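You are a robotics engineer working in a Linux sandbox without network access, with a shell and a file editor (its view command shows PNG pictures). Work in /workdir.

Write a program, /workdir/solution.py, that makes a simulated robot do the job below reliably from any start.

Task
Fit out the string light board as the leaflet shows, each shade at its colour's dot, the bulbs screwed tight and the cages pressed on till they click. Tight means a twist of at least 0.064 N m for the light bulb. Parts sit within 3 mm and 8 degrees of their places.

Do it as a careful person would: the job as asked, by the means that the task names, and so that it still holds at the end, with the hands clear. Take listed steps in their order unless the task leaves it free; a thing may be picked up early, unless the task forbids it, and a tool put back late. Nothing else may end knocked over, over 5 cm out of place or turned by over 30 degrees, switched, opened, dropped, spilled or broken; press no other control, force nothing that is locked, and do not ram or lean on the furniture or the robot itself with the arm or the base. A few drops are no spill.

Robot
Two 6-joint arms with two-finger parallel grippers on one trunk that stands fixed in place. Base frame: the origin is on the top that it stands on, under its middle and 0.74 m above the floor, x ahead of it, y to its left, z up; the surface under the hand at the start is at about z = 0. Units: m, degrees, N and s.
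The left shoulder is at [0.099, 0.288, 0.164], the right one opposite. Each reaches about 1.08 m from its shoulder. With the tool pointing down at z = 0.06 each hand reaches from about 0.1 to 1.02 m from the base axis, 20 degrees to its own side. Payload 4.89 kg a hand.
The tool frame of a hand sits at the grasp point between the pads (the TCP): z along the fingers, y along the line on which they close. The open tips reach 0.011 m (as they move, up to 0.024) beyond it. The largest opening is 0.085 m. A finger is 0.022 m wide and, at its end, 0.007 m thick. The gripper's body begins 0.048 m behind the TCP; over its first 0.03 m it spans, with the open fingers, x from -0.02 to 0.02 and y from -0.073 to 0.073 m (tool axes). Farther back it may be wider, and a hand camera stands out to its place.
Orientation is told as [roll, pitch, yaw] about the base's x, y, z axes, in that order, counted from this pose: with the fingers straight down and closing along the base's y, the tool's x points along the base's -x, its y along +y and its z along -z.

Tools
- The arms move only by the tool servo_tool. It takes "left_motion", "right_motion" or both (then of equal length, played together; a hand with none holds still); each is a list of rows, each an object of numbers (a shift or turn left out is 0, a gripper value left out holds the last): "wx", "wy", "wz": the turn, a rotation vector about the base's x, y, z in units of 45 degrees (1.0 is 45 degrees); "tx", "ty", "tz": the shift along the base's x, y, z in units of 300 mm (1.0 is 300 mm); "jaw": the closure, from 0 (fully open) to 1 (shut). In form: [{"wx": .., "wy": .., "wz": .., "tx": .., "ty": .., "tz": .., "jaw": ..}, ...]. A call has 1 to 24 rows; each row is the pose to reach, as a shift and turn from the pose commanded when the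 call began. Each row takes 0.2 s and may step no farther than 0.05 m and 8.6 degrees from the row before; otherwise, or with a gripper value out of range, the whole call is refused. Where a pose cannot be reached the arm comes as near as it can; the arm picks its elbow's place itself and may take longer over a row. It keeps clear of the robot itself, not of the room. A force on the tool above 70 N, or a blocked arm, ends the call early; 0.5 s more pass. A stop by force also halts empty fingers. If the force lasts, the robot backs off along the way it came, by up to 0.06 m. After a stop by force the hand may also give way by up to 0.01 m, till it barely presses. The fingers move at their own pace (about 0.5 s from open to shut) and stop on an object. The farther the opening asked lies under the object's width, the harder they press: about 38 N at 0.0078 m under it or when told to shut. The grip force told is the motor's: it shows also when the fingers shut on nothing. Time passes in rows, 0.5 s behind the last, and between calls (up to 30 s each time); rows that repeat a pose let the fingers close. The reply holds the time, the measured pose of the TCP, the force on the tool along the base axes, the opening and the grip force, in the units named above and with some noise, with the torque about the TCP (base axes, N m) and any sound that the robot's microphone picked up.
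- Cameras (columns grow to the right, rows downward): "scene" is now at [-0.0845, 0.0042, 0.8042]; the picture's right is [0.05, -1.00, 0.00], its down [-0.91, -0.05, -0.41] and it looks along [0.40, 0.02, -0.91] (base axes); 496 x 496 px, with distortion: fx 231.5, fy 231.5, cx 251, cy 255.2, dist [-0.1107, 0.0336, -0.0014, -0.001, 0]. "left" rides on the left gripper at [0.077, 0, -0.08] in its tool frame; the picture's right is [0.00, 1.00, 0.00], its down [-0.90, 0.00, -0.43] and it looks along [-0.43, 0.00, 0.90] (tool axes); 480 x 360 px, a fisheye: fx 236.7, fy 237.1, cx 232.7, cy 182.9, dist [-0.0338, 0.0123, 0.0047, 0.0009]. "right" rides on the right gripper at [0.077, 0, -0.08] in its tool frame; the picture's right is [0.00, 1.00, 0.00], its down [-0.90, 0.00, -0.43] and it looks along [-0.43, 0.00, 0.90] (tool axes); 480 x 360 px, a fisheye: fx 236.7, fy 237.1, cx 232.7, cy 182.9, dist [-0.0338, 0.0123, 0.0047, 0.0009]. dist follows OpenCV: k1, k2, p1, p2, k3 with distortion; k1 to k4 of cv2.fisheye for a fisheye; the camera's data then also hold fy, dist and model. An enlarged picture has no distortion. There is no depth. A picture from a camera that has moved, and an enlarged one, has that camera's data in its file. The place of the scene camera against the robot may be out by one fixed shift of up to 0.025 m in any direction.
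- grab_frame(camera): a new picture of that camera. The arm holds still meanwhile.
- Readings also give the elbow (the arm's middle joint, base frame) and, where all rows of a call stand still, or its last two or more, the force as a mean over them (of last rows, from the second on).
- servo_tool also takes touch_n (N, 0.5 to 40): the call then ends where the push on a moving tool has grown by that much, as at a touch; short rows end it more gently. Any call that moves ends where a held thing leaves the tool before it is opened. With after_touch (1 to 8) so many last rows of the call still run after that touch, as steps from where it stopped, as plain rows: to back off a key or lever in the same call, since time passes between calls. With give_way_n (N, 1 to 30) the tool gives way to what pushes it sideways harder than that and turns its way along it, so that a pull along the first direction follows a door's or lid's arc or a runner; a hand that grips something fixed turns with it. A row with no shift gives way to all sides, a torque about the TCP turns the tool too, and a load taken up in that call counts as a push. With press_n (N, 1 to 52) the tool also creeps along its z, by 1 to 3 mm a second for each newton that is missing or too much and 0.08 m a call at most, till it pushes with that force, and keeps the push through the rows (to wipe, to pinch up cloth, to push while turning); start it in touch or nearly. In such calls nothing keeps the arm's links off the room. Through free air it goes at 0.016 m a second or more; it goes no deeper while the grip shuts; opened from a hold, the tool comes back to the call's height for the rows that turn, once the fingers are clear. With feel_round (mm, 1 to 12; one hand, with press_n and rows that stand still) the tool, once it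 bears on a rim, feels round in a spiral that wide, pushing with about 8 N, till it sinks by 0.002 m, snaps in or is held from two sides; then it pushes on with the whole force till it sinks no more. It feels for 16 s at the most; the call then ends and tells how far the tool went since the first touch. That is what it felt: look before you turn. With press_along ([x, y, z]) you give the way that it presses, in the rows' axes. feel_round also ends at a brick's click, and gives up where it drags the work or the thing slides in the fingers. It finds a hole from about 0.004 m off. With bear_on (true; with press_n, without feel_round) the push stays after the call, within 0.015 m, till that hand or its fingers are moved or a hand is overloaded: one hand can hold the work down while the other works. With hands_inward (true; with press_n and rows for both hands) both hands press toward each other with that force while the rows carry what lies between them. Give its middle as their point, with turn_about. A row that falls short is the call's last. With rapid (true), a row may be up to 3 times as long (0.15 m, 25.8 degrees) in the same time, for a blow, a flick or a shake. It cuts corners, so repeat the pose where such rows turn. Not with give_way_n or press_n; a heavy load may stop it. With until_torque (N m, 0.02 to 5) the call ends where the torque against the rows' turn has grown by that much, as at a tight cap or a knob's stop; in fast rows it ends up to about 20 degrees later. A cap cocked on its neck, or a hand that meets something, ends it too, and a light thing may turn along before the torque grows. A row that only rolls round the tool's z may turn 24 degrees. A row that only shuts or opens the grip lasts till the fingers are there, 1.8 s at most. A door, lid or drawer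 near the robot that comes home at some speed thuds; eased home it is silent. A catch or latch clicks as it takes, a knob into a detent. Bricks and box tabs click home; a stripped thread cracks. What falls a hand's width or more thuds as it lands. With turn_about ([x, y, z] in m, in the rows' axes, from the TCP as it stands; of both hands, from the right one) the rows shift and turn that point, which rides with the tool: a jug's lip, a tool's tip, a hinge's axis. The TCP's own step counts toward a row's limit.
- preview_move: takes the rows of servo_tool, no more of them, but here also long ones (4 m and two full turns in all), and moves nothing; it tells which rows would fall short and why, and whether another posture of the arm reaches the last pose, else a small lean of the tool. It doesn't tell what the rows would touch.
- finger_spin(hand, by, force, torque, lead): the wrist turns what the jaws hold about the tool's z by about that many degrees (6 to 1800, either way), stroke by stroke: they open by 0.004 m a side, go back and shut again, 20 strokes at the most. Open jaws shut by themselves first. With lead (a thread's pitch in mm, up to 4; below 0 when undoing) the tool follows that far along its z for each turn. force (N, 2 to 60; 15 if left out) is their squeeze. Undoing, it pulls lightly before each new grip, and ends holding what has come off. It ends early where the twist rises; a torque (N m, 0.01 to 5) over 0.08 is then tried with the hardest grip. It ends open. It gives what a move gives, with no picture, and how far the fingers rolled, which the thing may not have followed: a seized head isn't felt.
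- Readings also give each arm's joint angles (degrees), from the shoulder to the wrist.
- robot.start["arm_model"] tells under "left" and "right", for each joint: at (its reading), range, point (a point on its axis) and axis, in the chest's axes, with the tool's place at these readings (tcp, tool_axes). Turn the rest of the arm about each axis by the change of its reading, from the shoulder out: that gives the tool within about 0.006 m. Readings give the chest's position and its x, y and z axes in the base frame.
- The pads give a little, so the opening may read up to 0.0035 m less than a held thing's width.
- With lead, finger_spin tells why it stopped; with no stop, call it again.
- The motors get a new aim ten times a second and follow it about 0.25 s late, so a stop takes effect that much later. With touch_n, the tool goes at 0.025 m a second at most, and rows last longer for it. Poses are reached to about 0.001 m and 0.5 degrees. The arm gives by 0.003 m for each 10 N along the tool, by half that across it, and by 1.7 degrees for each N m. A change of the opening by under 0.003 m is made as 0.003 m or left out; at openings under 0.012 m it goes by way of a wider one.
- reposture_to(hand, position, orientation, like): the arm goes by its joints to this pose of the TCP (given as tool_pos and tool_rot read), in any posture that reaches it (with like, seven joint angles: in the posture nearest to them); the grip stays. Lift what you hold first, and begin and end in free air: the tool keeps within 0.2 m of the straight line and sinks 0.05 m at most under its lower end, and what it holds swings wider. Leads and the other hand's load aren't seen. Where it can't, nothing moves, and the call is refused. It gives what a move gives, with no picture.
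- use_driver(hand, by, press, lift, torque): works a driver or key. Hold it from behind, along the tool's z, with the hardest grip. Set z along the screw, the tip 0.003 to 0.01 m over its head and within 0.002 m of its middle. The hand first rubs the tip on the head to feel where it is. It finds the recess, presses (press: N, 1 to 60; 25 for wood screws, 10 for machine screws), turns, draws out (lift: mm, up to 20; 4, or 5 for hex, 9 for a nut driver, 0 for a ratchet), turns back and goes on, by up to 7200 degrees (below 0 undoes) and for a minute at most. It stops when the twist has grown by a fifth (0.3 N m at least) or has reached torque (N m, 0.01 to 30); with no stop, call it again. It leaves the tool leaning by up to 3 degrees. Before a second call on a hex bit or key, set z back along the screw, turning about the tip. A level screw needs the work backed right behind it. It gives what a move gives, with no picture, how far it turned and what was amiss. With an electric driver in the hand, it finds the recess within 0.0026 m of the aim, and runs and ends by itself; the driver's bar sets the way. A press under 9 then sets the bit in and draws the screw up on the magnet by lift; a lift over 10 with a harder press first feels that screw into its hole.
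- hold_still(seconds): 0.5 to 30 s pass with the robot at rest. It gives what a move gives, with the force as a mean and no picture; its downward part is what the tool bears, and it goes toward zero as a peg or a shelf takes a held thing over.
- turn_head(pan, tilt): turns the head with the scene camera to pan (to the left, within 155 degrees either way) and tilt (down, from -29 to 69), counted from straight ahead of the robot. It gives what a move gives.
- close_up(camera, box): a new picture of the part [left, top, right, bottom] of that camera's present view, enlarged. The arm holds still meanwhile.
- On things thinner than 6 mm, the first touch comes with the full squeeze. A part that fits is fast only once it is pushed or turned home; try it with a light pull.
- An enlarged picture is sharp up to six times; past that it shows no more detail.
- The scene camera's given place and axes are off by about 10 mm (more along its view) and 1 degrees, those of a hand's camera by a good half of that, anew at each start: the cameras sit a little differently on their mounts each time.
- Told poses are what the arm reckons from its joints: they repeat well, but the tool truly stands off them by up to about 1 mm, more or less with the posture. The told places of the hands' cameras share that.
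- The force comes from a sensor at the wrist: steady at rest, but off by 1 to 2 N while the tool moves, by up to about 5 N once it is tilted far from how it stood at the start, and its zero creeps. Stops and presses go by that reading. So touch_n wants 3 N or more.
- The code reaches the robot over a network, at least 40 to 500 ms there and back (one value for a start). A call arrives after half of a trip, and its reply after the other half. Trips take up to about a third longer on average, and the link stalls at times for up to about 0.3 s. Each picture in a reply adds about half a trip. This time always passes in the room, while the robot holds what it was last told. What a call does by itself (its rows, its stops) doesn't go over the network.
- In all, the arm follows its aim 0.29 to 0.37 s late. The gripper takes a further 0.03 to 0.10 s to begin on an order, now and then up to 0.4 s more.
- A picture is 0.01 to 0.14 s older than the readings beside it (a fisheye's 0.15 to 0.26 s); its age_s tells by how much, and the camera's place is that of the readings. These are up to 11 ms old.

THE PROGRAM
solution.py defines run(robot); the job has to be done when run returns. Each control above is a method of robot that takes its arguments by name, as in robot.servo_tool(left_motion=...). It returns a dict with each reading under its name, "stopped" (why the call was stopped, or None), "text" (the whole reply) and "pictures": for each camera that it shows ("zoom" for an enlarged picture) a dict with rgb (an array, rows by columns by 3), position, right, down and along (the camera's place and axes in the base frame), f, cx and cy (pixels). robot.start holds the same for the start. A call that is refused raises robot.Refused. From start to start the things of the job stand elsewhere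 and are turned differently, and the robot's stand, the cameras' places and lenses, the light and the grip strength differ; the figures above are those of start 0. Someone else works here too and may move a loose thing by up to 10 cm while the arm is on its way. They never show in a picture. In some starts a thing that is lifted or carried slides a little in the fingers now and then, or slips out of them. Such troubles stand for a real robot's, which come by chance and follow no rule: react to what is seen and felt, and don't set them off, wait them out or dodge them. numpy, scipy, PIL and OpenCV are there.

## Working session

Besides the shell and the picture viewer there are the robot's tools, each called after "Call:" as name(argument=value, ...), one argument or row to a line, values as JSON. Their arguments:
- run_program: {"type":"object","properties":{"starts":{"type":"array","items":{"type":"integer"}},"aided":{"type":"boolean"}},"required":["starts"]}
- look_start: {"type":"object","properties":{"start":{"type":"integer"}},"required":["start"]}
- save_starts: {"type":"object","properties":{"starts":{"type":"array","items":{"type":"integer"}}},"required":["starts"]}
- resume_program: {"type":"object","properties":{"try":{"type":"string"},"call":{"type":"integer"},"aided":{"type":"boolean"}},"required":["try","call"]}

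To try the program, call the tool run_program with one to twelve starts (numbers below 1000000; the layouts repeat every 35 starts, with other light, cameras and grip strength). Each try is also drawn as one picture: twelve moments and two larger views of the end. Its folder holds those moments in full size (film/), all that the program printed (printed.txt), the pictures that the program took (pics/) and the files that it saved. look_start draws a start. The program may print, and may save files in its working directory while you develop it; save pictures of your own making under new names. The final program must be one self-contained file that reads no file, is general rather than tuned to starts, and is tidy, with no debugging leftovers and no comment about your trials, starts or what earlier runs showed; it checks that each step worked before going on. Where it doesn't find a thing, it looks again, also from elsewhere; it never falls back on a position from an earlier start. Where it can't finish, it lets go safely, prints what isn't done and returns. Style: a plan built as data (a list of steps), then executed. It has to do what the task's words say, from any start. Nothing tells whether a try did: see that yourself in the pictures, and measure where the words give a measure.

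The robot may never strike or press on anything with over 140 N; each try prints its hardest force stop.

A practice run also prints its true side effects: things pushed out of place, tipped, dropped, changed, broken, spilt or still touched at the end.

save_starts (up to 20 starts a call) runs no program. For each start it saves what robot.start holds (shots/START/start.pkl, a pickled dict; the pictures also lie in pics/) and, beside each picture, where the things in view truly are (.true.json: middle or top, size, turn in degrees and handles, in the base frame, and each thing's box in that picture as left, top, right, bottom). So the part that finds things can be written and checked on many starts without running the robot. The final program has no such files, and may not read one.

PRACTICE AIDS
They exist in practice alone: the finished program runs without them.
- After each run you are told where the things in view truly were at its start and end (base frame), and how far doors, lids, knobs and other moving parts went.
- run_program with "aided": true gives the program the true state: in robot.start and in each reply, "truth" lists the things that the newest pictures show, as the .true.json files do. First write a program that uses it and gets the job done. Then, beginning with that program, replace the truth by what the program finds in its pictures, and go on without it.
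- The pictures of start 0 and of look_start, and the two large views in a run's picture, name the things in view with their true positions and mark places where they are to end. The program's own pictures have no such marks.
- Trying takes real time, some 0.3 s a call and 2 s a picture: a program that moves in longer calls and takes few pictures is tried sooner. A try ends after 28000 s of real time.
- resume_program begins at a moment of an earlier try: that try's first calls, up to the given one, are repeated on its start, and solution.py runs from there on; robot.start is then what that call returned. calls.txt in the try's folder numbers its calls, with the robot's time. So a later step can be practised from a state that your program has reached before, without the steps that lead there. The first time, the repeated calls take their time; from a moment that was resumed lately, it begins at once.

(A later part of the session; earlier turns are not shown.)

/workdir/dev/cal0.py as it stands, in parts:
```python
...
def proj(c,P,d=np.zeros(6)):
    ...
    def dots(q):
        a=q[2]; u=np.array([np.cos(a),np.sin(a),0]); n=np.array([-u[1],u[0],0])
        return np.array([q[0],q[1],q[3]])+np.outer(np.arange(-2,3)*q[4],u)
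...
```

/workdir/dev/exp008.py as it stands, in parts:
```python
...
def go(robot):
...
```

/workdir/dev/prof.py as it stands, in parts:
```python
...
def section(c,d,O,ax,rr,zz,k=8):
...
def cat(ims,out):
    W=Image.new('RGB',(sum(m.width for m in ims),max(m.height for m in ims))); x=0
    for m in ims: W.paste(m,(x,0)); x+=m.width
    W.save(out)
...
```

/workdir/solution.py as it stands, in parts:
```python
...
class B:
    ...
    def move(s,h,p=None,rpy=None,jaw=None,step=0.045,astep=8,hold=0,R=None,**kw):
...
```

View /tmp/m.png

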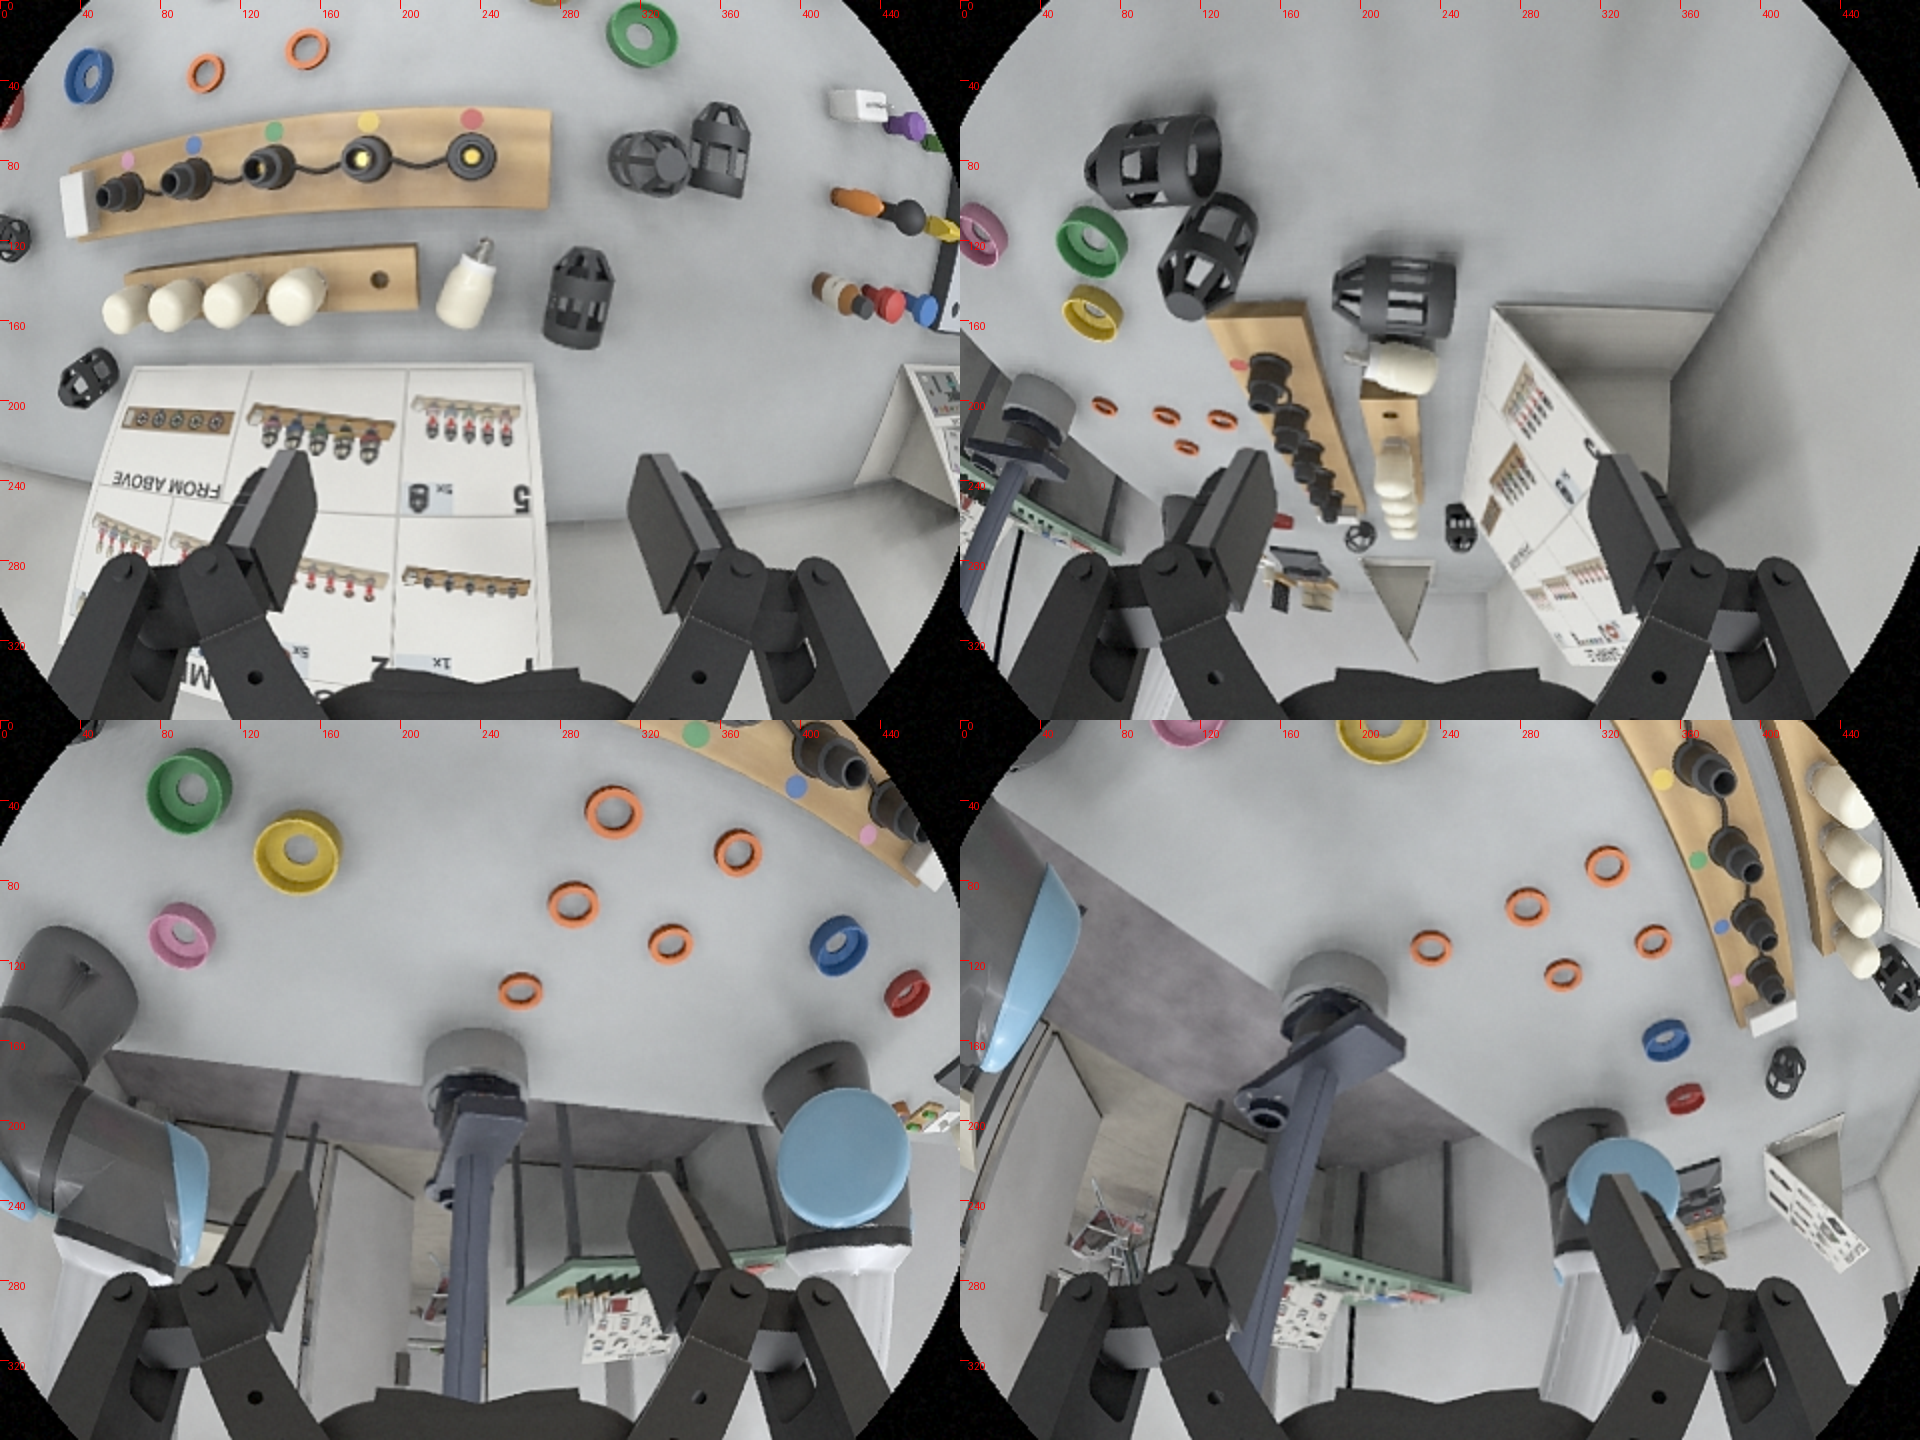

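```bash
cd /workdir; python3 - <<'EOF'
import sys; sys.path.insert(0,'dev')
from prof import *
L=pickle.load(open('runs/008_start2/log.pkl','rb'))
V=[list(r['pictures'].values())[0] for t,r in L if t in('grab','zoom')]
def tri(obs,z=None):
    f=lambda x:np.concatenate([proj(V[i],np.r_[x[:2],x[2] if z is None else z])-u for i,u in obs])
    r=least_squares(f,[0.3,0,0.05],x_scale=0.1); return r.x,np.abs(r.fun).max().round(1)
print('leaf L',tri([(0,(265,181.5)),(5,(266.5,153))]))
print('leaf R',tri([(0,(66,183)),(5,(251,268))]),tri([(0,(66,183))],0))
print('rear',tri([(5,(378,156))],0))
for z in (0.2,0.23,0.26,0.29): print('top',z,tri([(5,(305,332))],z))
print('foot',tri([(13,(238,154))],0),tri([(14,(192,115))],0))
print('plate',tri([(13,(262,189)),(14,(222,160))]))
print('post',tri([(13,(236,216)),(14,(180,175))]),tri([(13,(231,355)),(14,(148,325))]))
for t,r in L:
    if t=='zoom': print([(x['name'],x['centre'],x['tilt'],x['yaw']) for x in r['truth'] if x['name'] in('light bulb','bulb cage')]);break
print([ (k,v) for k,v in L[0][1]['truth'][0].items()])
print([(x['name'],x['centre'],x['tilt'],x['yaw']) for x in L[0][1]['truth']])
EOF
```

```text
leaf L (array([0.5487, 0.156 , 0.008 ]), np.float64(0.3))
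leaf R (array([ 0.5319, -0.2044,  0.0705]), np.float64(6.8)) (array([ 0.5548, -0.2658,  0.05  ]), np.float64(0.0))
rear (array([0.7486, 0.1489, 0.05  ]), np.float64(0.0))
top 0.2 (array([  31295.6314, -105714.0345,       0.05  ]), np.float64(13.0))
top 0.23 (array([  5062.4655, -17098.8318,      0.05  ]), np.float64(13.0))
top 0.26 (array([ 0.6473, -0.0872,  0.05  ]), np.float64(0.0))
top 0.29 (array([ 0.8005, -0.5982,  0.05  ]), np.float64(0.0))
foot (array([0.0443, 0.0039, 0.05  ]), np.float64(0.0)) (array([0.0423, 0.024 , 0.05  ]), np.float64(0.0))
plate (array([ 0.0726, -0.0262,  0.0897]), np.float64(0.5))
post (array([0.0035, 0.0006, 0.1019]), np.float64(0.1)) (array([-0.0418, -0.0003,  0.3377]), np.float64(1.8))
[('light bulb', [0.469, 0.101, 0.019], 90, 158.0), ('bulb cage', [0.365, 0.235, 0.038], 0, -90.0), ('light bulb', [0.468, -0.029, 0.044], 0, -89.0), ('bulb cage', [0.343, 0.301, 0.025], 90, 176.0), ('light bulb', [0.469, -0.087, 0.044], 0, -89.0)]
[('name', 'light board'), ('centre', [0.37, -0.07, 0.031]), ('size', [0.46, 0.08, 0.061]), ('yaw', -90.0), ('tilt', 0), ('foot_top_z', [0.0, 0.061])]
[('light board', [0.37, -0.07, 0.031], 0, -90.0), ('sealing ring', [0.103, -0.017, 0.004], 0, -71.0), ('red shade', [0.23, -0.425, 0.009], 0, 158.0), ('sealing ring', [0.194, -0.031, 0.004], 0, -128.0), ('yellow shade', [0.207, 0.159, 0.009], 0, 95.0), ('sealing ring', [0.27, -0.033, 0.004], 0, 141.0), ('green shade', [0.254, 0.236, 0.009], 0, -87.0), ('sealing ring', [0.274, -0.13, 0.004], 0, 16.0), ('blue shade', [0.24, -0.275, 0.009], 0, -110.0), ('sealing ring', [0.182, -0.118, 0.004], 0, -82.0), ('pink shade', [0.128, 0.266, 0.009], 0, -111.0), ('light bulb', [0.469, 0.101, 0.019], 90, 158.0), ('bulb cage', [0.365, 0.235, 0.038], 0, -90.0), ('light bulb', [0.468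, -0.029, 0.044], 0, -89.0), ('bulb cage', [0.343, 0.301, 0.025], 90, 176.0), ('light bulb', [0.469, -0.087, 0.044], 0, -89.0)]
```

```bash
cd /workdir; python3 dev/cal0.py | grep -v '^ '; 
```

```text
0 left 57 d mm [-0.5922  2.9116  8.7197] deg [ 0.1685  0.2419 -0.3426] board [-0.029   0.0155] -91.2 [0.0206 0.078  0.0086] mad 0.25
0 right 58 d mm [-3.3312 -0.4438  2.3172] deg [ 0.2111  0.2955 -0.7252] board [-0.0298  0.0139] -91.24 [0.0207 0.078  0.0085] mad 0.32
2 left 57 d mm [-2.0953  1.9927 -3.0806] deg [ 0.5042 -0.0524 -0.6788] board [-0.0296  0.0132] -90.0 [0.0206 0.078  0.0086] mad 0.23
2 right 57 d mm [ 1.5552 -0.8641 12.733 ] deg [-0.1551 -0.1325  0.1952] board [-0.0282  0.0127] -90.0 [0.0212 0.078  0.0085] mad 0.29
14 left 57 d mm [-1.688   1.4451 -3.1236] deg [-0.2046 -0.1293  0.4501] board [-0.0291  0.0141] -90.05 [0.0201 0.078  0.0085] mad 0.23
14 right 58 d mm [  4.8713   2.008  -10.5627] deg [-0.5809 -0.251   0.1861] board [-0.03    0.0151] -90.02 [0.0208 0.078  0.0086] mad 0.24
6 left 57 d mm [-0.4298 -2.0681  0.4897] deg [-0.1379 -0.1163  0.3611] board [-0.0288  0.014 ] -89.96 [0.0205 0.078  0.0086] mad 0.24
6 right 58 d mm [ 2.8879 -1.3556 -0.8567] deg [-0.3448  0.1323 -0.4563] board [-0.0293  0.0155] -90.08 [0.0207 0.078  0.0086] mad 0.27
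```

```bash
cd /workdir; python3 - <<'EOF'
import sys; sys.path.insert(0,'dev')
from prof import *
L=pickle.load(open('runs/008_start2/log.pkl','rb'))
V=[list(r['pictures'].values())[0] for t,r in L if t in('grab','zoom')]
d=np.r_[np.array([-2.0953,1.9927,-3.0806])*1e-3,np.radians([0.5042,-0.0524,-0.6788])]
def ax(y): return np.array([np.cos(np.radians(y)),np.sin(np.radians(y)),0])
a=-ax(158); b=ax(176)
cat([section(V[7],d,np.array([0.469,0.101,0.0185])-0.037*a,a,30,(-5,80),10),section(V[9],d,np.array([0.343,0.301,0.0255])-0.038*b,b,30,(-5,80),10),section(V[8],d,np.array([0.343,0.301,0.0255])-0.038*b,b,30,(-5,80),10)],'/tmp/m.png')
EOF
```

```text
(no output)
```

View /tmp/m.png

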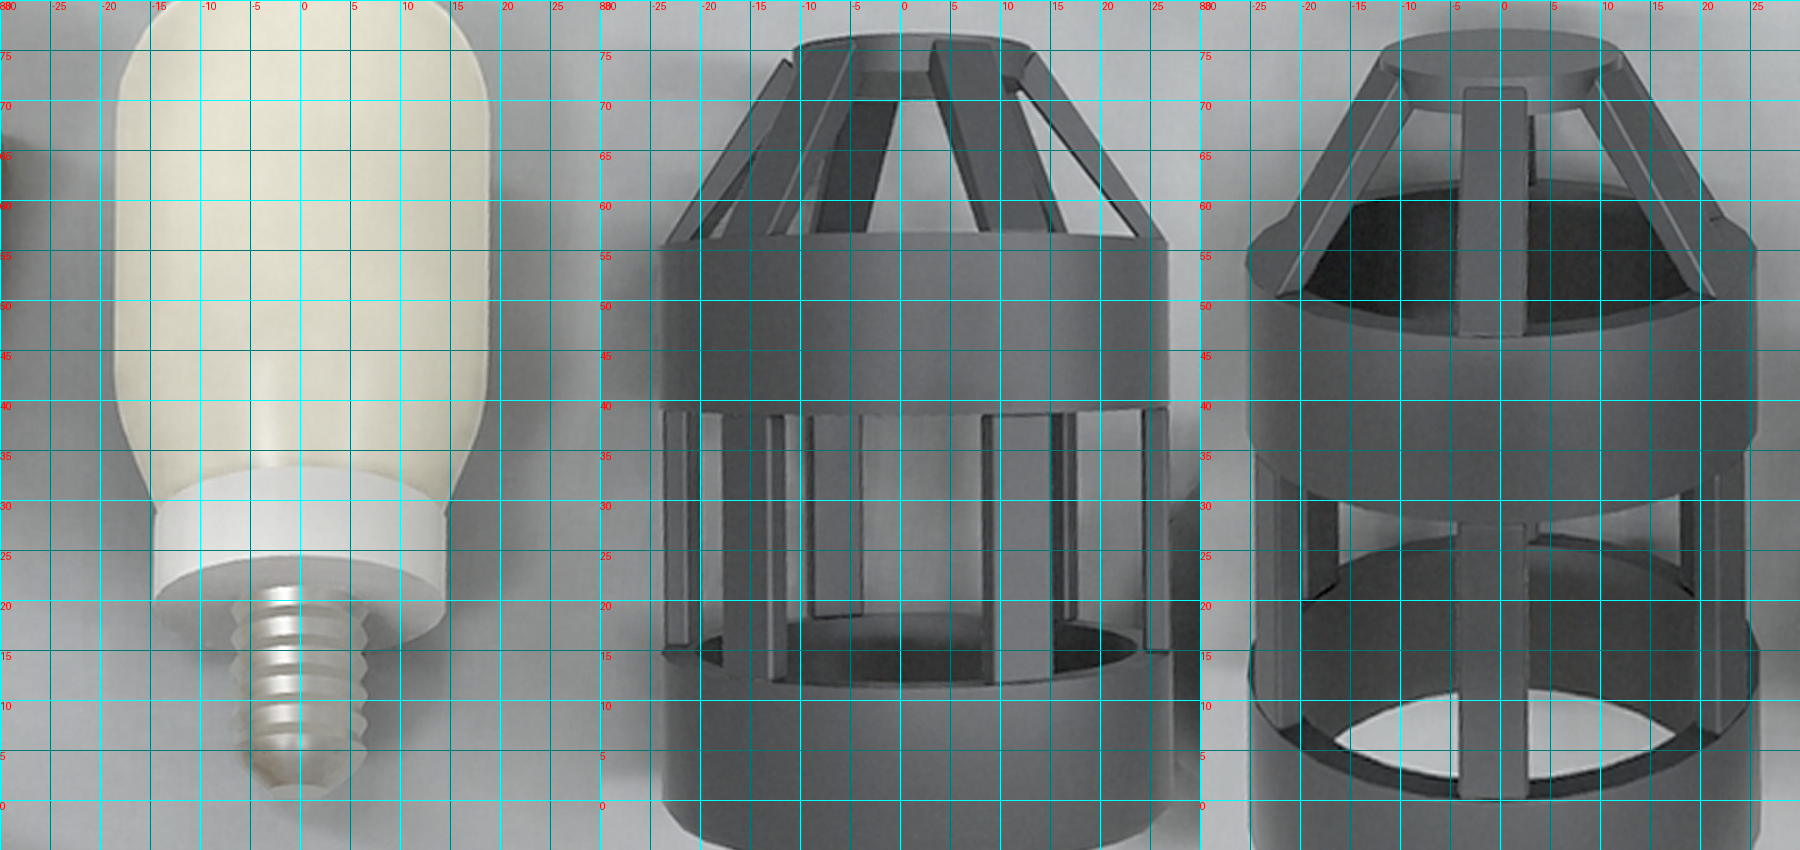

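```bash
mkdir -p /workdir/src; cd /workdir; cat > src/a_base.py <<'EOF'
"""Fits out the string light board: rings, shades, bulbs and cages, in the leaflet's order.

Everything is found with the two hand cameras, which are first calibrated on the board's dots.
Each part is looked at before it is taken, once more in the fingers over its socket, and again
when it has been let go. A part that lies on its side is passed to the other hand, which takes it
from its top. Poses are 4 x 4 matrices in the base frame; lengths are in metres.
"""
from collections import namedtuple
from dataclasses import dataclass, field

import cv2
import numpy as np
from scipy.optimize import least_squares
from scipy.spatial.transform import Rotation

COLOURS = ("red", "yellow", "green", "blue", "pink")
UP = np.array([0.0, 0.0, 1.0])


class Setback(Exception):
    """A move or a step did not work out; the step may be tried again."""


# ---------------------------------------------------------------- poses

def unit(v):
    v = np.asarray(v, float)
    return v / np.maximum(np.linalg.norm(v, axis=-1, keepdims=True), 1e-12)


def dot(a, b):
    return np.sum(a * b, axis=-1)


def heading(degrees):
    return np.array([np.cos(np.radians(degrees)), np.sin(np.radians(degrees)), 0.0])


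def angle_between(a, b):
    return np.degrees(np.arccos(np.clip(dot(unit(a), unit(b)), -1, 1)))


def shift(x=0.0, y=0.0, z=0.0):
    pose = np.eye(4)
    pose[:3, 3] = x, y, z
    return pose


def turn(x=0.0, y=0.0, z=0.0):
    """The rotation whose rotation vector is given in degrees."""
    pose = np.eye(4)
    pose[:3, :3] = cv2.Rodrigues(np.radians([x, y, z]))[0]
    return pose


def frame(origin, z, x=None):
    """The pose with this origin and z axis whose x axis is nearest to x."""
    z = unit(z)
    if x is None:
        x = np.eye(3)[0 if abs(z[0]) < 0.9 else 1]
    x = unit(x - dot(x, z) * z)
    pose = np.eye(4)
    pose[:3] = np.column_stack([x, np.cross(z, x), z, origin])
    return pose


def inverse(pose):
    back = np.eye(4)
    back[:3, :3] = pose[:3, :3].T
    back[:3, 3] = -pose[:3, 3] @ pose[:3, :3]
    return back


def carry(pose, points):
    """Points of a pose's own frame in the frame around it; pose may be a stack of poses."""
    return points @ np.swapaxes(pose[..., :3, :3], -1, -2) + (pose[:3, 3] if pose.ndim == 2 else pose[:, None, :3, 3])


def turn_between(a, b):
    """The rotation vector, in degrees and base axes, that leads from pose a to pose b."""
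    return np.degrees(Rotation.from_matrix(b[..., :3, :3] @ np.swapaxes(a[..., :3, :3], -1, -2)).as_rotvec())


def blend(a, b, share):
    pose = turn(*turn_between(a, b) * share) @ a
    pose[:3, 3] = a[:3, 3] + share * (b[:3, 3] - a[:3, 3])
    return pose


def hand_pose(position, yaw=0.0, tilt=0.0):
    """Fingers down; at yaw 0 the camera is on the robot's side, and a tilt lifts it over the fingers."""
    return shift(*position) @ turn(z=yaw) @ turn(y=180 + tilt)


EOF
cat > src/b_arm.py <<'EOF'
# ---------------------------------------------------------------- the robot's body and its surroundings

Solid = namedtuple("Solid", "pose half radius")    # a box of half sizes, grown sideways by a radius

JOINT_LOW = np.array([-160, -88, 8, -58, 25, -168])
JOINT_HIGH = np.array([160, 105, 156, 265, 155, 168])
HEAD_POST = [
    Solid(shift(0, 0, 0.04), (0, 0, 0.04), 0.046),
    Solid(shift(0.01, 0, 0.09), (0.064, 0.028, 0.012), 0),
    Solid(frame((-0.06, 0, 0.45), (-0.19, 0, 1)), (0, 0, 0.36), 0.022),
]


def distances(points, solids):
    """How far each point is from the nearest of the solids; below zero inside one."""
    nearest = np.full(points.shape[:-1], 1.0)
    for pose, half, radius in solids:
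        over = np.abs((points - pose[:3, 3]) @ pose[:3, :3]) - half
        x, y, z = over[..., 0], over[..., 1], over[..., 2]
        side = np.hypot(np.maximum(x, 0), np.maximum(y, 0)) + np.minimum(np.maximum(x, y), 0) - radius
        gap = np.hypot(np.maximum(side, 0), np.maximum(z, 0)) + np.minimum(np.maximum(side, z), 0)
        nearest = np.minimum(nearest, gap)
    return nearest


def gap_between(balls, others):
    """For each set of balls (rows of x, y, z, radius), the smallest gap to any of the others."""
    apart = np.linalg.norm(balls[..., :, None, :3] - others[..., None, :, :3], axis=-1)
    return (apart - balls[..., :, None, 3] - others[..., None, :, 3]).min(axis=(-1, -2))


def moved_balls(poses, balls):
    centres = carry(poses, balls[:, :3])
    return np.concatenate([centres, np.broadcast_to(balls[:, 3:], centres.shape[:-1] + (1,))], axis=-1)


def tip_reach(opening):
    """How far the finger tips stand beyond the TCP at an opening."""
    return float(np.interp(opening, (0, 0.017, 0.033, 0.043, 0.051, 0.058, 0.068, 0.085),
                           (0.024, 0.0241, 0.0232, 0.0221, 0.0208, 0.0193, 0.0166, 0.011)))


def finger_balls(opening):
    tip, inner = tip_reach(opening), opening / 2
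    one = [(x, inner + 0.0038, tip - back, 0.0038) for x in (-0.0075, 0, 0.0075) for back in (0.0038, 0.012)]
    one += [(x, inner + 0.006, tip - back, 0.006) for x in (-0.0055, 0.0055) for back in (0.022, 0.033)]
    one += [(x, inner + out, tip - back, 0.010) for x in (-0.009, 0.009) for out, back in ((0.01, 0.047), (0.022, 0.052))]
    one += [(0, (inner + 0.076) / 2, (tip - 0.137) / 2, 0.017), (0, 0.054, -0.085, 0.019)]
    return np.array([(x, side * y, z, r) for side in (-1, 1) for x, y, z, r in one])


PALM_BALLS = np.array(
    [(0, y, -0.069, 0.021) for y in (-0.022, 0, 0.022)]
    + [(0, 0, z, 0.041) for z in (-0.115, -0.145, -0.175, -0.205)]
    + [(0.079, 0, -0.095, 0.026), (0.05, 0, -0.11, 0.022)])


class Arm:
    """One arm's kinematics, worked out as for the left one and mirrored for the right."""

    LINKS = ((0, 1, 3, 0.075), (1, 2, 3, 0.06), (2, 3, 10, 0.052), (3, 4, 3, 0.058),
             (4, 5, 10, 0.041), (5, 6, 3, 0.043), (6, 7, 3, 0.043))
    NEAR_BASE = 16    # so many of the balls make up the foot, the shoulder and the upper arm

    def __init__(self, side):
        self.side = side
        self.mirror = np.array([1.0, side, 1.0])
        self.base = np.array([0.06, 0.42, 0.164])

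    def wrist(self, position, z):
        """The wrist's centre, the arm plane's axes and the fifth joint's axis, all mirrored to the left."""
        centre = position - 0.242 * z
        out = centre - self.base
        span = np.maximum(np.hypot(out[..., 0], out[..., 1]), 1e-6)
        bearing = np.arctan2(out[..., 1], out[..., 0]) + np.arcsin(np.minimum(0.134 / span, 1))
        ahead = np.stack([np.cos(bearing), np.sin(bearing), 0 * bearing], axis=-1)
        across = np.cross(UP, ahead)
        return centre, span, bearing, ahead, across, unit(np.cross(z, across))

    def posture(self, poses):
        """For tool poses: the six joint angles, whether the arm can take them, and the arm's balls."""
        x, z, position = (poses[:, :3, k] * self.mirror for k in (0, 2, 3))
        centre, span, bearing, ahead, across, axis = self.wrist(position, z)
        crook = centre - 0.1 * axis
        reach, rise = dot(crook - self.base, ahead), crook[:, 2] - self.base[2]
        bend = np.arccos(np.clip((reach ** 2 + rise ** 2 - 0.425 ** 2 - 0.392 ** 2) / (2 * 0.425 * 0.392), -1, 1))
        lean = np.arctan2(reach, rise) - np.arctan2(0.392 * np.sin(bend), 0.425 + 0.392 * np.cos(bend))
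        pitch = np.arctan2(-axis[:, 2], dot(axis, ahead))
        joints = np.degrees(np.column_stack([
            -bearing, lean, bend, lean + bend - pitch, np.arccos(np.clip(-dot(z, across), -1, 1)),
            np.arctan2(dot(x, np.cross(z, axis)), -dot(x, axis))]))
        able = ((joints > JOINT_LOW) & (joints < JOINT_HIGH)).all(axis=1) & (span > 0.16) & (reach > 0.03)
        shoulder = self.base - 0.138 * across
        elbow = shoulder + 0.425 * (np.sin(lean)[:, None] * ahead + np.cos(lean)[:, None] * UP)
        ends = [self.base * (1, 1, 0) + 0 * ahead, self.base + 0 * ahead, shoulder, elbow, elbow + 0.131 * across,
                crook + 0.127 * across, crook, centre]
        balls = [np.column_stack([(ends[a] + (ends[b] - ends[a]) * k / count) * self.mirror, np.full(len(poses), radius)])
                 for a, b, count, radius in self.LINKS for k in range(1, count + 1)]
        return joints, able, np.stack(balls, axis=1)

    def roll(self, pose):
        return self.posture(pose[None])[0][0, 5]

    def leg(self, start, goal, swing=False):
        """Close-set poses from start to goal, straight or swinging round the arm's base."""
        rolls = np.radians([self.roll(start), self.roll(goal)])
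        a, b = start[:3, 3] * self.mirror, goal[:3, 3] * self.mirror
        count = 2 + int(max(np.linalg.norm(b - a) / 0.006, angle_between(start[:3, 2], goal[:3, 2]) / 2,
                            np.degrees(abs(rolls[1] - rolls[0])) / 3))
        share = np.linspace(0, 1, count)[:, None]
        position = a + share * (b - a)
        if swing:
            first, last = (complex(*(p - self.base)[:2]) for p in (a, b))
            around = (abs(first) + share * (abs(last) - abs(first))) * np.exp(
                1j * (np.angle(first) + share * (np.angle(last) - np.angle(first))))
            position[:, :2] = self.base[:2] + np.column_stack([around.real, around.imag])
        z = unit(start[:3, 2] + share * (goal[:3, 2] - start[:3, 2])) * self.mirror
        axis = self.wrist(position, z)[-1]
        roll = rolls[0] + share * (rolls[1] - rolls[0])
        x = -np.cos(roll) * axis + np.sin(roll) * np.cross(z, axis)
        x, z, position = x * self.mirror, z * self.mirror, position * self.mirror
        poses = np.tile(np.eye(4), (count, 1, 1))
        poses[:, :3] = np.stack([x, np.cross(z, x), z, position], axis=-1)
        return poses


EOF
python3 - <<'EOF'
import pickle
src=open('/workdir/src/a_base.py').read()+open('/workdir/src/b_arm.py').read()
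exec(src)
np.set_printoptions(precision=3,suppress=True,linewidth=170)
L=pickle.load(open('/workdir/runs/008_start2/log.pkl','rb'))
A={'left':Arm(1),'right':Arm(-1)}
e=[]
for t,r in L:
    if 'left_tool_pos' not in r: continue
    for h in A:
        P=np.eye(4); P[:3,:3]=Rotation.from_euler('xyz',r[h+'_tool_rot'],degrees=True).as_matrix()@np.diag([-1.,1,-1]); P[:3,3]=r[h+'_tool_pos']
        j,ok,b=A[h].posture(P[None]); q=np.delete(r[h+'_joint angles'],2)
        e.append(np.r_[j[0]-q,b[0,18,:3]-r[h+'_elbow'],ok])
e=np.array(e); print(np.abs(e).max(0), e[:,-1].min())
print(hand_pose((0,0,0),0,20))
l=A['right'].leg(hand_pose((0.4,-0.4,0.3),0,0),hand_pose((0.3,0.1,0.2),90,20),True); print(len(l),l[0],l[-1],hand_pose((0.3,0.1,0.2),90,20))
EOF
```

```text
[0.084 0.104 0.107 0.122 0.09  0.134 0.001 0.001 0.001 1.   ] 0.0
[[-0.94   0.    -0.342  0.   ]
 [ 0.     1.     0.     0.   ]
 [ 0.342  0.    -0.94   0.   ]
 [ 0.     0.     0.     1.   ]]
88 [[-1.  -0.   0.   0.4]
 [-0.   1.   0.  -0.4]
 [-0.   0.  -1.   0.3]
 [ 0.   0.   0.   1. ]] [[ 0.    -1.    -0.     0.3  ]
 [-0.94   0.    -0.342  0.1  ]
 [ 0.342  0.    -0.94   0.2  ]
 [ 0.     0.     0.     1.   ]] [[-0.    -1.    -0.     0.3  ]
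 [-0.94   0.    -0.342  0.1  ]
 [ 0.342  0.    -0.94   0.2  ]
 [ 0.     0.     0.     1.   ]]
```

```bash
cd /workdir; cat > src/e_rig.py <<'EOF'
# ---------------------------------------------------------------- moving the hands

ROOM_MARGIN = 0.014    # kept from things on the way
BODY_MARGIN = 0.012    # kept from the robot itself
FULL_OPENING = 0.085


class Hand:
    """A hand's readings, what it was last told, and what it holds."""

    def __init__(self, name, side, start):
        self.name, self.side, self.arm = name, side, Arm(side)
        self.read(start)
        self.aim = self.pose
        self.opening = min(self.width, FULL_OPENING)
        self.camera = Camera(start["pictures"][name], self.pose)
        self.load = None     # the part in the fingers
        self.grasp = None    # its pose in the tool frame

    def read(self, reply):
        self.pose = shift(*reply[self.name + "_tool_pos"])
        self.pose[:3, :3] = Rotation.from_euler("xyz", reply[self.name + "_tool_rot"], degrees=True).as_matrix()
        self.pose = self.pose @ turn(y=180)
        self.width = reply[self.name + "_grip_width"]
        self.squeeze = reply[self.name + "_gripper_force"]
        self.force = np.array(reply.get(self.name + "_mean force", reply[self.name + "_wrist_force"]))
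        self.torque = np.array(reply[self.name + "_wrist_torque"])

    def balls(self, opening=None):
        """The gripper and its load as balls in the tool frame."""
        balls = [finger_balls(self.opening if opening is None else opening), PALM_BALLS]
        if self.load is not None:
            balls.append(moved_balls(self.grasp, self.load.shape.balls))
        return np.concatenate(balls)

    def body(self, pose=None):
        """The whole arm as balls in the base frame."""
        pose = self.aim if pose is None else pose
        return np.concatenate([self.arm.posture(pose[None])[2][0], moved_balls(pose, self.balls())])


def thin_out(poses, step, degrees=8.0):
    """As few of the poses as keep each row's shift and turn within the limits."""
    kept, last = [], poses[0]
    for before, pose in zip(poses, poses[1:]):
        if np.linalg.norm(pose[:3, 3] - last[:3, 3]) > step or np.linalg.norm(turn_between(last, pose)) > degrees:
            kept.append(before)
            last = before
    return kept + [poses[-1]]


def raised(pose, height):
    return shift(z=max(0.0, height - pose[2, 3])) @ pose


class Rig:
    """The robot: plans clear ways for the hands and sends the rows."""

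    def __init__(self, robot):
        self.robot = robot
        self.hands = (Hand("left", 1, robot.start), Hand("right", -1, robot.start))
        self.heard = ""

    def other(self, hand):
        return self.hands[hand is self.hands[0]]

    def read(self, reply):
        for hand in self.hands:
            hand.read(reply)
        self.heard += " " + str(reply.get("heard") or "")

    def clearance(self, hand, poses, solids, balls=None, other=None):
        """For each pose the gaps to the solids and to the robot itself; -1 where it is out of reach."""
        _, able, arm = hand.arm.posture(poses)
        tool = moved_balls(poses, hand.balls() if balls is None else balls)
        moving = np.concatenate([arm[:, 6:], tool], axis=1)
        room = (distances(moving[..., :3], solids) - moving[..., 3]).min(axis=1)
        other = self.other(hand).body() if other is None else other
        body = np.minimum.reduce([
            (distances(moving[..., :3], HEAD_POST) - moving[..., 3]).min(axis=1),
            gap_between(np.concatenate([arm[:, 3:6], moving], axis=1), other),
            gap_between(np.concatenate([arm[:, -4:], tool], axis=1), arm[:, :Arm.NEAR_BASE]),
            gap_between(tool[:, :len(finger_balls(0)) + len(PALM_BALLS)][:, -2:], arm[:, Arm.NEAR_BASE:-6])])
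        return room, np.where(able, body, -1.0)

    def route(self, hand, goal, solids):
        """The legs of the lowest clear way from the hand's aim to the goal, or None."""
        start, leg = hand.aim, hand.arm.leg
        ends = np.array(self.clearance(hand, np.stack([start, goal]), solids)) - 0.001
        margins = np.array([[ROOM_MARGIN], [BODY_MARGIN]])
        if ends[1, 1] < -0.5:
            return None

        def clear(poses, ramp):
            away = [np.linalg.norm(poses[:, :3, 3] - end[:3, 3], axis=1) for end in (start, goal)]
            least = np.minimum(margins, np.minimum(ends[:, :1] + ramp * away[0], ends[:, 1:] + ramp * away[1]))
            return (np.array(self.clearance(hand, poses, solids)) >= least).all()

        direct = leg(start, goal)
        if clear(direct, 0.3):
            return [direct]
        for height in (0.09, 0.12, 0.15, 0.18, 0.22, 0.27, 0.33, 0.40):
            a, b = raised(start, height), raised(goal, height)
            rise, sink = leg(start, a), leg(b, goal)
            if not (clear(rise, 0) and clear(sink, 0)):
                continue
            ways = [[leg(a, b)], [leg(a, b, swing=True)]]
            for x in (0.34, 0.24):
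                via = hand_pose((x, (a[1, 3] + b[1, 3]) / 2, (a[2, 3] + b[2, 3]) / 2))
                ways.append([leg(a, via), leg(via, b)])
            for way in ways:
                if all(clear(poses, 0.3) for poses in way):
                    return [poses for poses in [rise] + way + [sink] if not np.allclose(poses[0], poses[-1], atol=1e-4)]
        return None

    def send(self, hand, rows, **options):
        """One call of the servo; tells whether a touch or a rising twist ended it."""
        reply = self.robot.servo_tool(**{hand.name + "_motion": rows}, **options)
        self.read(reply)
        stopped = reply["stopped"] or ""
        asked = "as much as was asked" in stopped or ("until_torque" in options and "torque" in stopped)
        if "out of reach" in reply["text"] or (stopped and not asked):
            hand.aim = hand.pose
            raise Setback(stopped or "the arm fell short")
        return asked

    def follow(self, hand, poses, opening=None, **options):
        """Takes the hand through the poses, one row each; tells whether a touch ended the move."""
        poses = list(poses)
        if opening is not None:
            hand.opening = opening
        while poses:
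            start, rows = hand.aim, []
            while poses and len(rows) < 24 and np.linalg.norm(turn_between(start, hand.aim)) < 160:
                hand.aim = poses.pop(0)
                values = np.r_[turn_between(start, hand.aim) / 45, (hand.aim[:3, 3] - start[:3, 3]) / 0.3]
                rows.append(dict(zip(("wx", "wy", "wz", "tx", "ty", "tz"), map(float, values))))
                if opening is not None:
                    rows[-1]["jaw"] = float(np.clip(1 - opening / FULL_OPENING, 0, 1))
            if self.send(hand, rows, **options):
                line = hand.aim[:3, 3] - start[:3, 3]
                share = dot(hand.pose[:3, 3] - start[:3, 3], line) / max(dot(line, line), 1e-12)
                hand.aim = blend(start, hand.aim, share)
                return True
        return False

    def slide(self, hand, goal, step=0.015, rest=0, **options):
        """A straight move, with so many rows of rest at its end."""
        count = int(max(np.linalg.norm(goal[:3, 3] - hand.aim[:3, 3]) / step,
                        np.linalg.norm(turn_between(hand.aim, goal)) / 8)) + 1
        poses = [blend(hand.aim, goal, (k + 1) / count) for k in range(count)]
        return self.follow(hand, poses + [goal] * rest, **options)

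    def travel(self, hand, goal, solids, opening=None):
        """Brings the hand to the goal by a clear way and lets it come to rest."""
        legs = self.route(hand, goal, solids)
        if legs is None:
            raise Setback(f"no clear way for the {hand.name} hand")
        step = 0.048 if hand.load is None else hand.load.shape.pace
        poses = [pose for leg in legs for pose in thin_out(leg, step) + [leg[-1]]]
        self.follow(hand, poses + [goal], opening)
        hand.aim = blend(hand.aim, hand.pose, 0.3)

    def grip(self, hand, opening):
        self.follow(hand, [hand.aim] * 3, opening)

    def picture(self, hand, target=None, size=None):
        """The hand camera's whole view, or the part of it that shows a thing of this size at the target."""
        if target is None:
            picture = self.robot.grab_frame(camera=hand.name)["pictures"][hand.name]
        else:
            box = hand.camera.box_around(hand.pose, target, size)
            picture = self.robot.close_up(camera=hand.name, box=box)["pictures"]["zoom"]
        return View(picture, hand.camera, hand.pose, hand.width)


EOF
cat > src/c_view.py <<'EOF'
class Camera:
    def __init__(self,picture,pose): pass
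class View:
    def __init__(self,picture,camera,pose,width): self.picture=picture; self.pose=pose
EOF
cat > dev/x_collect.py <<'EOF'
import sys,pickle
def run(robot):
    sys.stdout=open('log.txt','w')
    D=dict(views=[],prev=[],scene=[],truth=[robot.start.get('truth')])
    try: go(robot,D)
    finally: sys.stdout.flush(); pickle.dump(D,open('data.pkl','wb'))
def go(robot,D):
    rig=Rig(robot)
    for h in rig.hands: rig.slide(h,raised(h.aim,0.36),0.045)
    for h in rig.hands: rig.travel(h,hand_pose((0.40,0.55*h.side,0.36)),[])
    for h in rig.hands:
        for x,y,z,yaw,tilt in ((0.32,0.60,0.32,0,25),(0.42,0.42,0.34,0,15),(0.52,0.26,0.36,0,15),(0.42,0.12,0.34,0,15),(0.28,0.12,0.28,0,25),(0.33,0.33,0.28,0,30)):
            try: rig.travel(h,hand_pose((x,y*h.side,z),yaw,tilt),[])
            except Setback as e: print('setback',h.name,x,y,e); continue
            r=robot.grab_frame(camera=h.name)
            D['views'].append((h.name,h.pose,h.width,r['pictures'][h.name],r.get('truth')))
        rig.travel(h,hand_pose((0.40,0.55*h.side,0.36)),[])
    rng=np.random.default_rng(int(robot.start['left_tool_pos'][0]*1e4))
    for h in rig.hands:
        o=rig.other(h)
        rig.travel(h,hand_pose((0.36,0.15*h.side,0.3)),[])
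        for park in ((0.40,0.55),(0.12,0.85)):
            rig.travel(o,hand_pose((park[0],park[1]*o.side,0.38),0 if park[0]>0.3 else 60*o.side),[])
            n=0
            while n<25:
                G=hand_pose((rng.uniform(0.05,0.33),rng.uniform(-0.6,0.6),0.025),rng.uniform(-180,180),rng.choice([0,0,15,30,-15]))
                top=raised(G,0.2)
                body=rig.clearance(h,np.stack([top,G]),[])[1]
                if not(-0.03<body.min()<0.04): continue
                P=list(h.arm.leg(h.aim,top)); 
                if rig.clearance(h,np.array(P),[])[1].min()<-0.03: continue
                P=[P[int(k)] for k in np.linspace(0,len(P)-1,9)[1:]]+[raised(G,z) for z in np.linspace(0.18,0.025,8)]
                if max(np.linalg.norm(turn_between(h.aim,p)) for p in P)>170: continue
                n+=1
                rows=[dict(zip(("wx","wy","wz","tx","ty","tz"),map(float,np.r_[turn_between(h.aim,p)/45,(p[:3,3]-h.aim[:3,3])/0.3]))) for p in P]
                r=robot.preview_move(**{h.name+'_motion':rows})
                D['prev'].append((h.name,np.array(P),o.aim,r['text']))
        rig.travel(h,hand_pose((0.40,0.55*h.side,0.36)),[]); rig.travel(o,hand_pose((0.40,0.55*o.side,0.36)),[])
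    if robot.start['left_tool_pos'][0] in (0.529,0.646,0.5335):
        for pan in (-140,-70,70,140):
            robot.turn_head(pan=pan,tilt=35); D['scene'].append(robot.grab_frame(camera='scene')['pictures']['scene'])
EOF
cat src/a_base.py src/b_arm.py src/c_view.py src/e_rig.py dev/x_collect.py > solution.py
```

```text
(no output)
```

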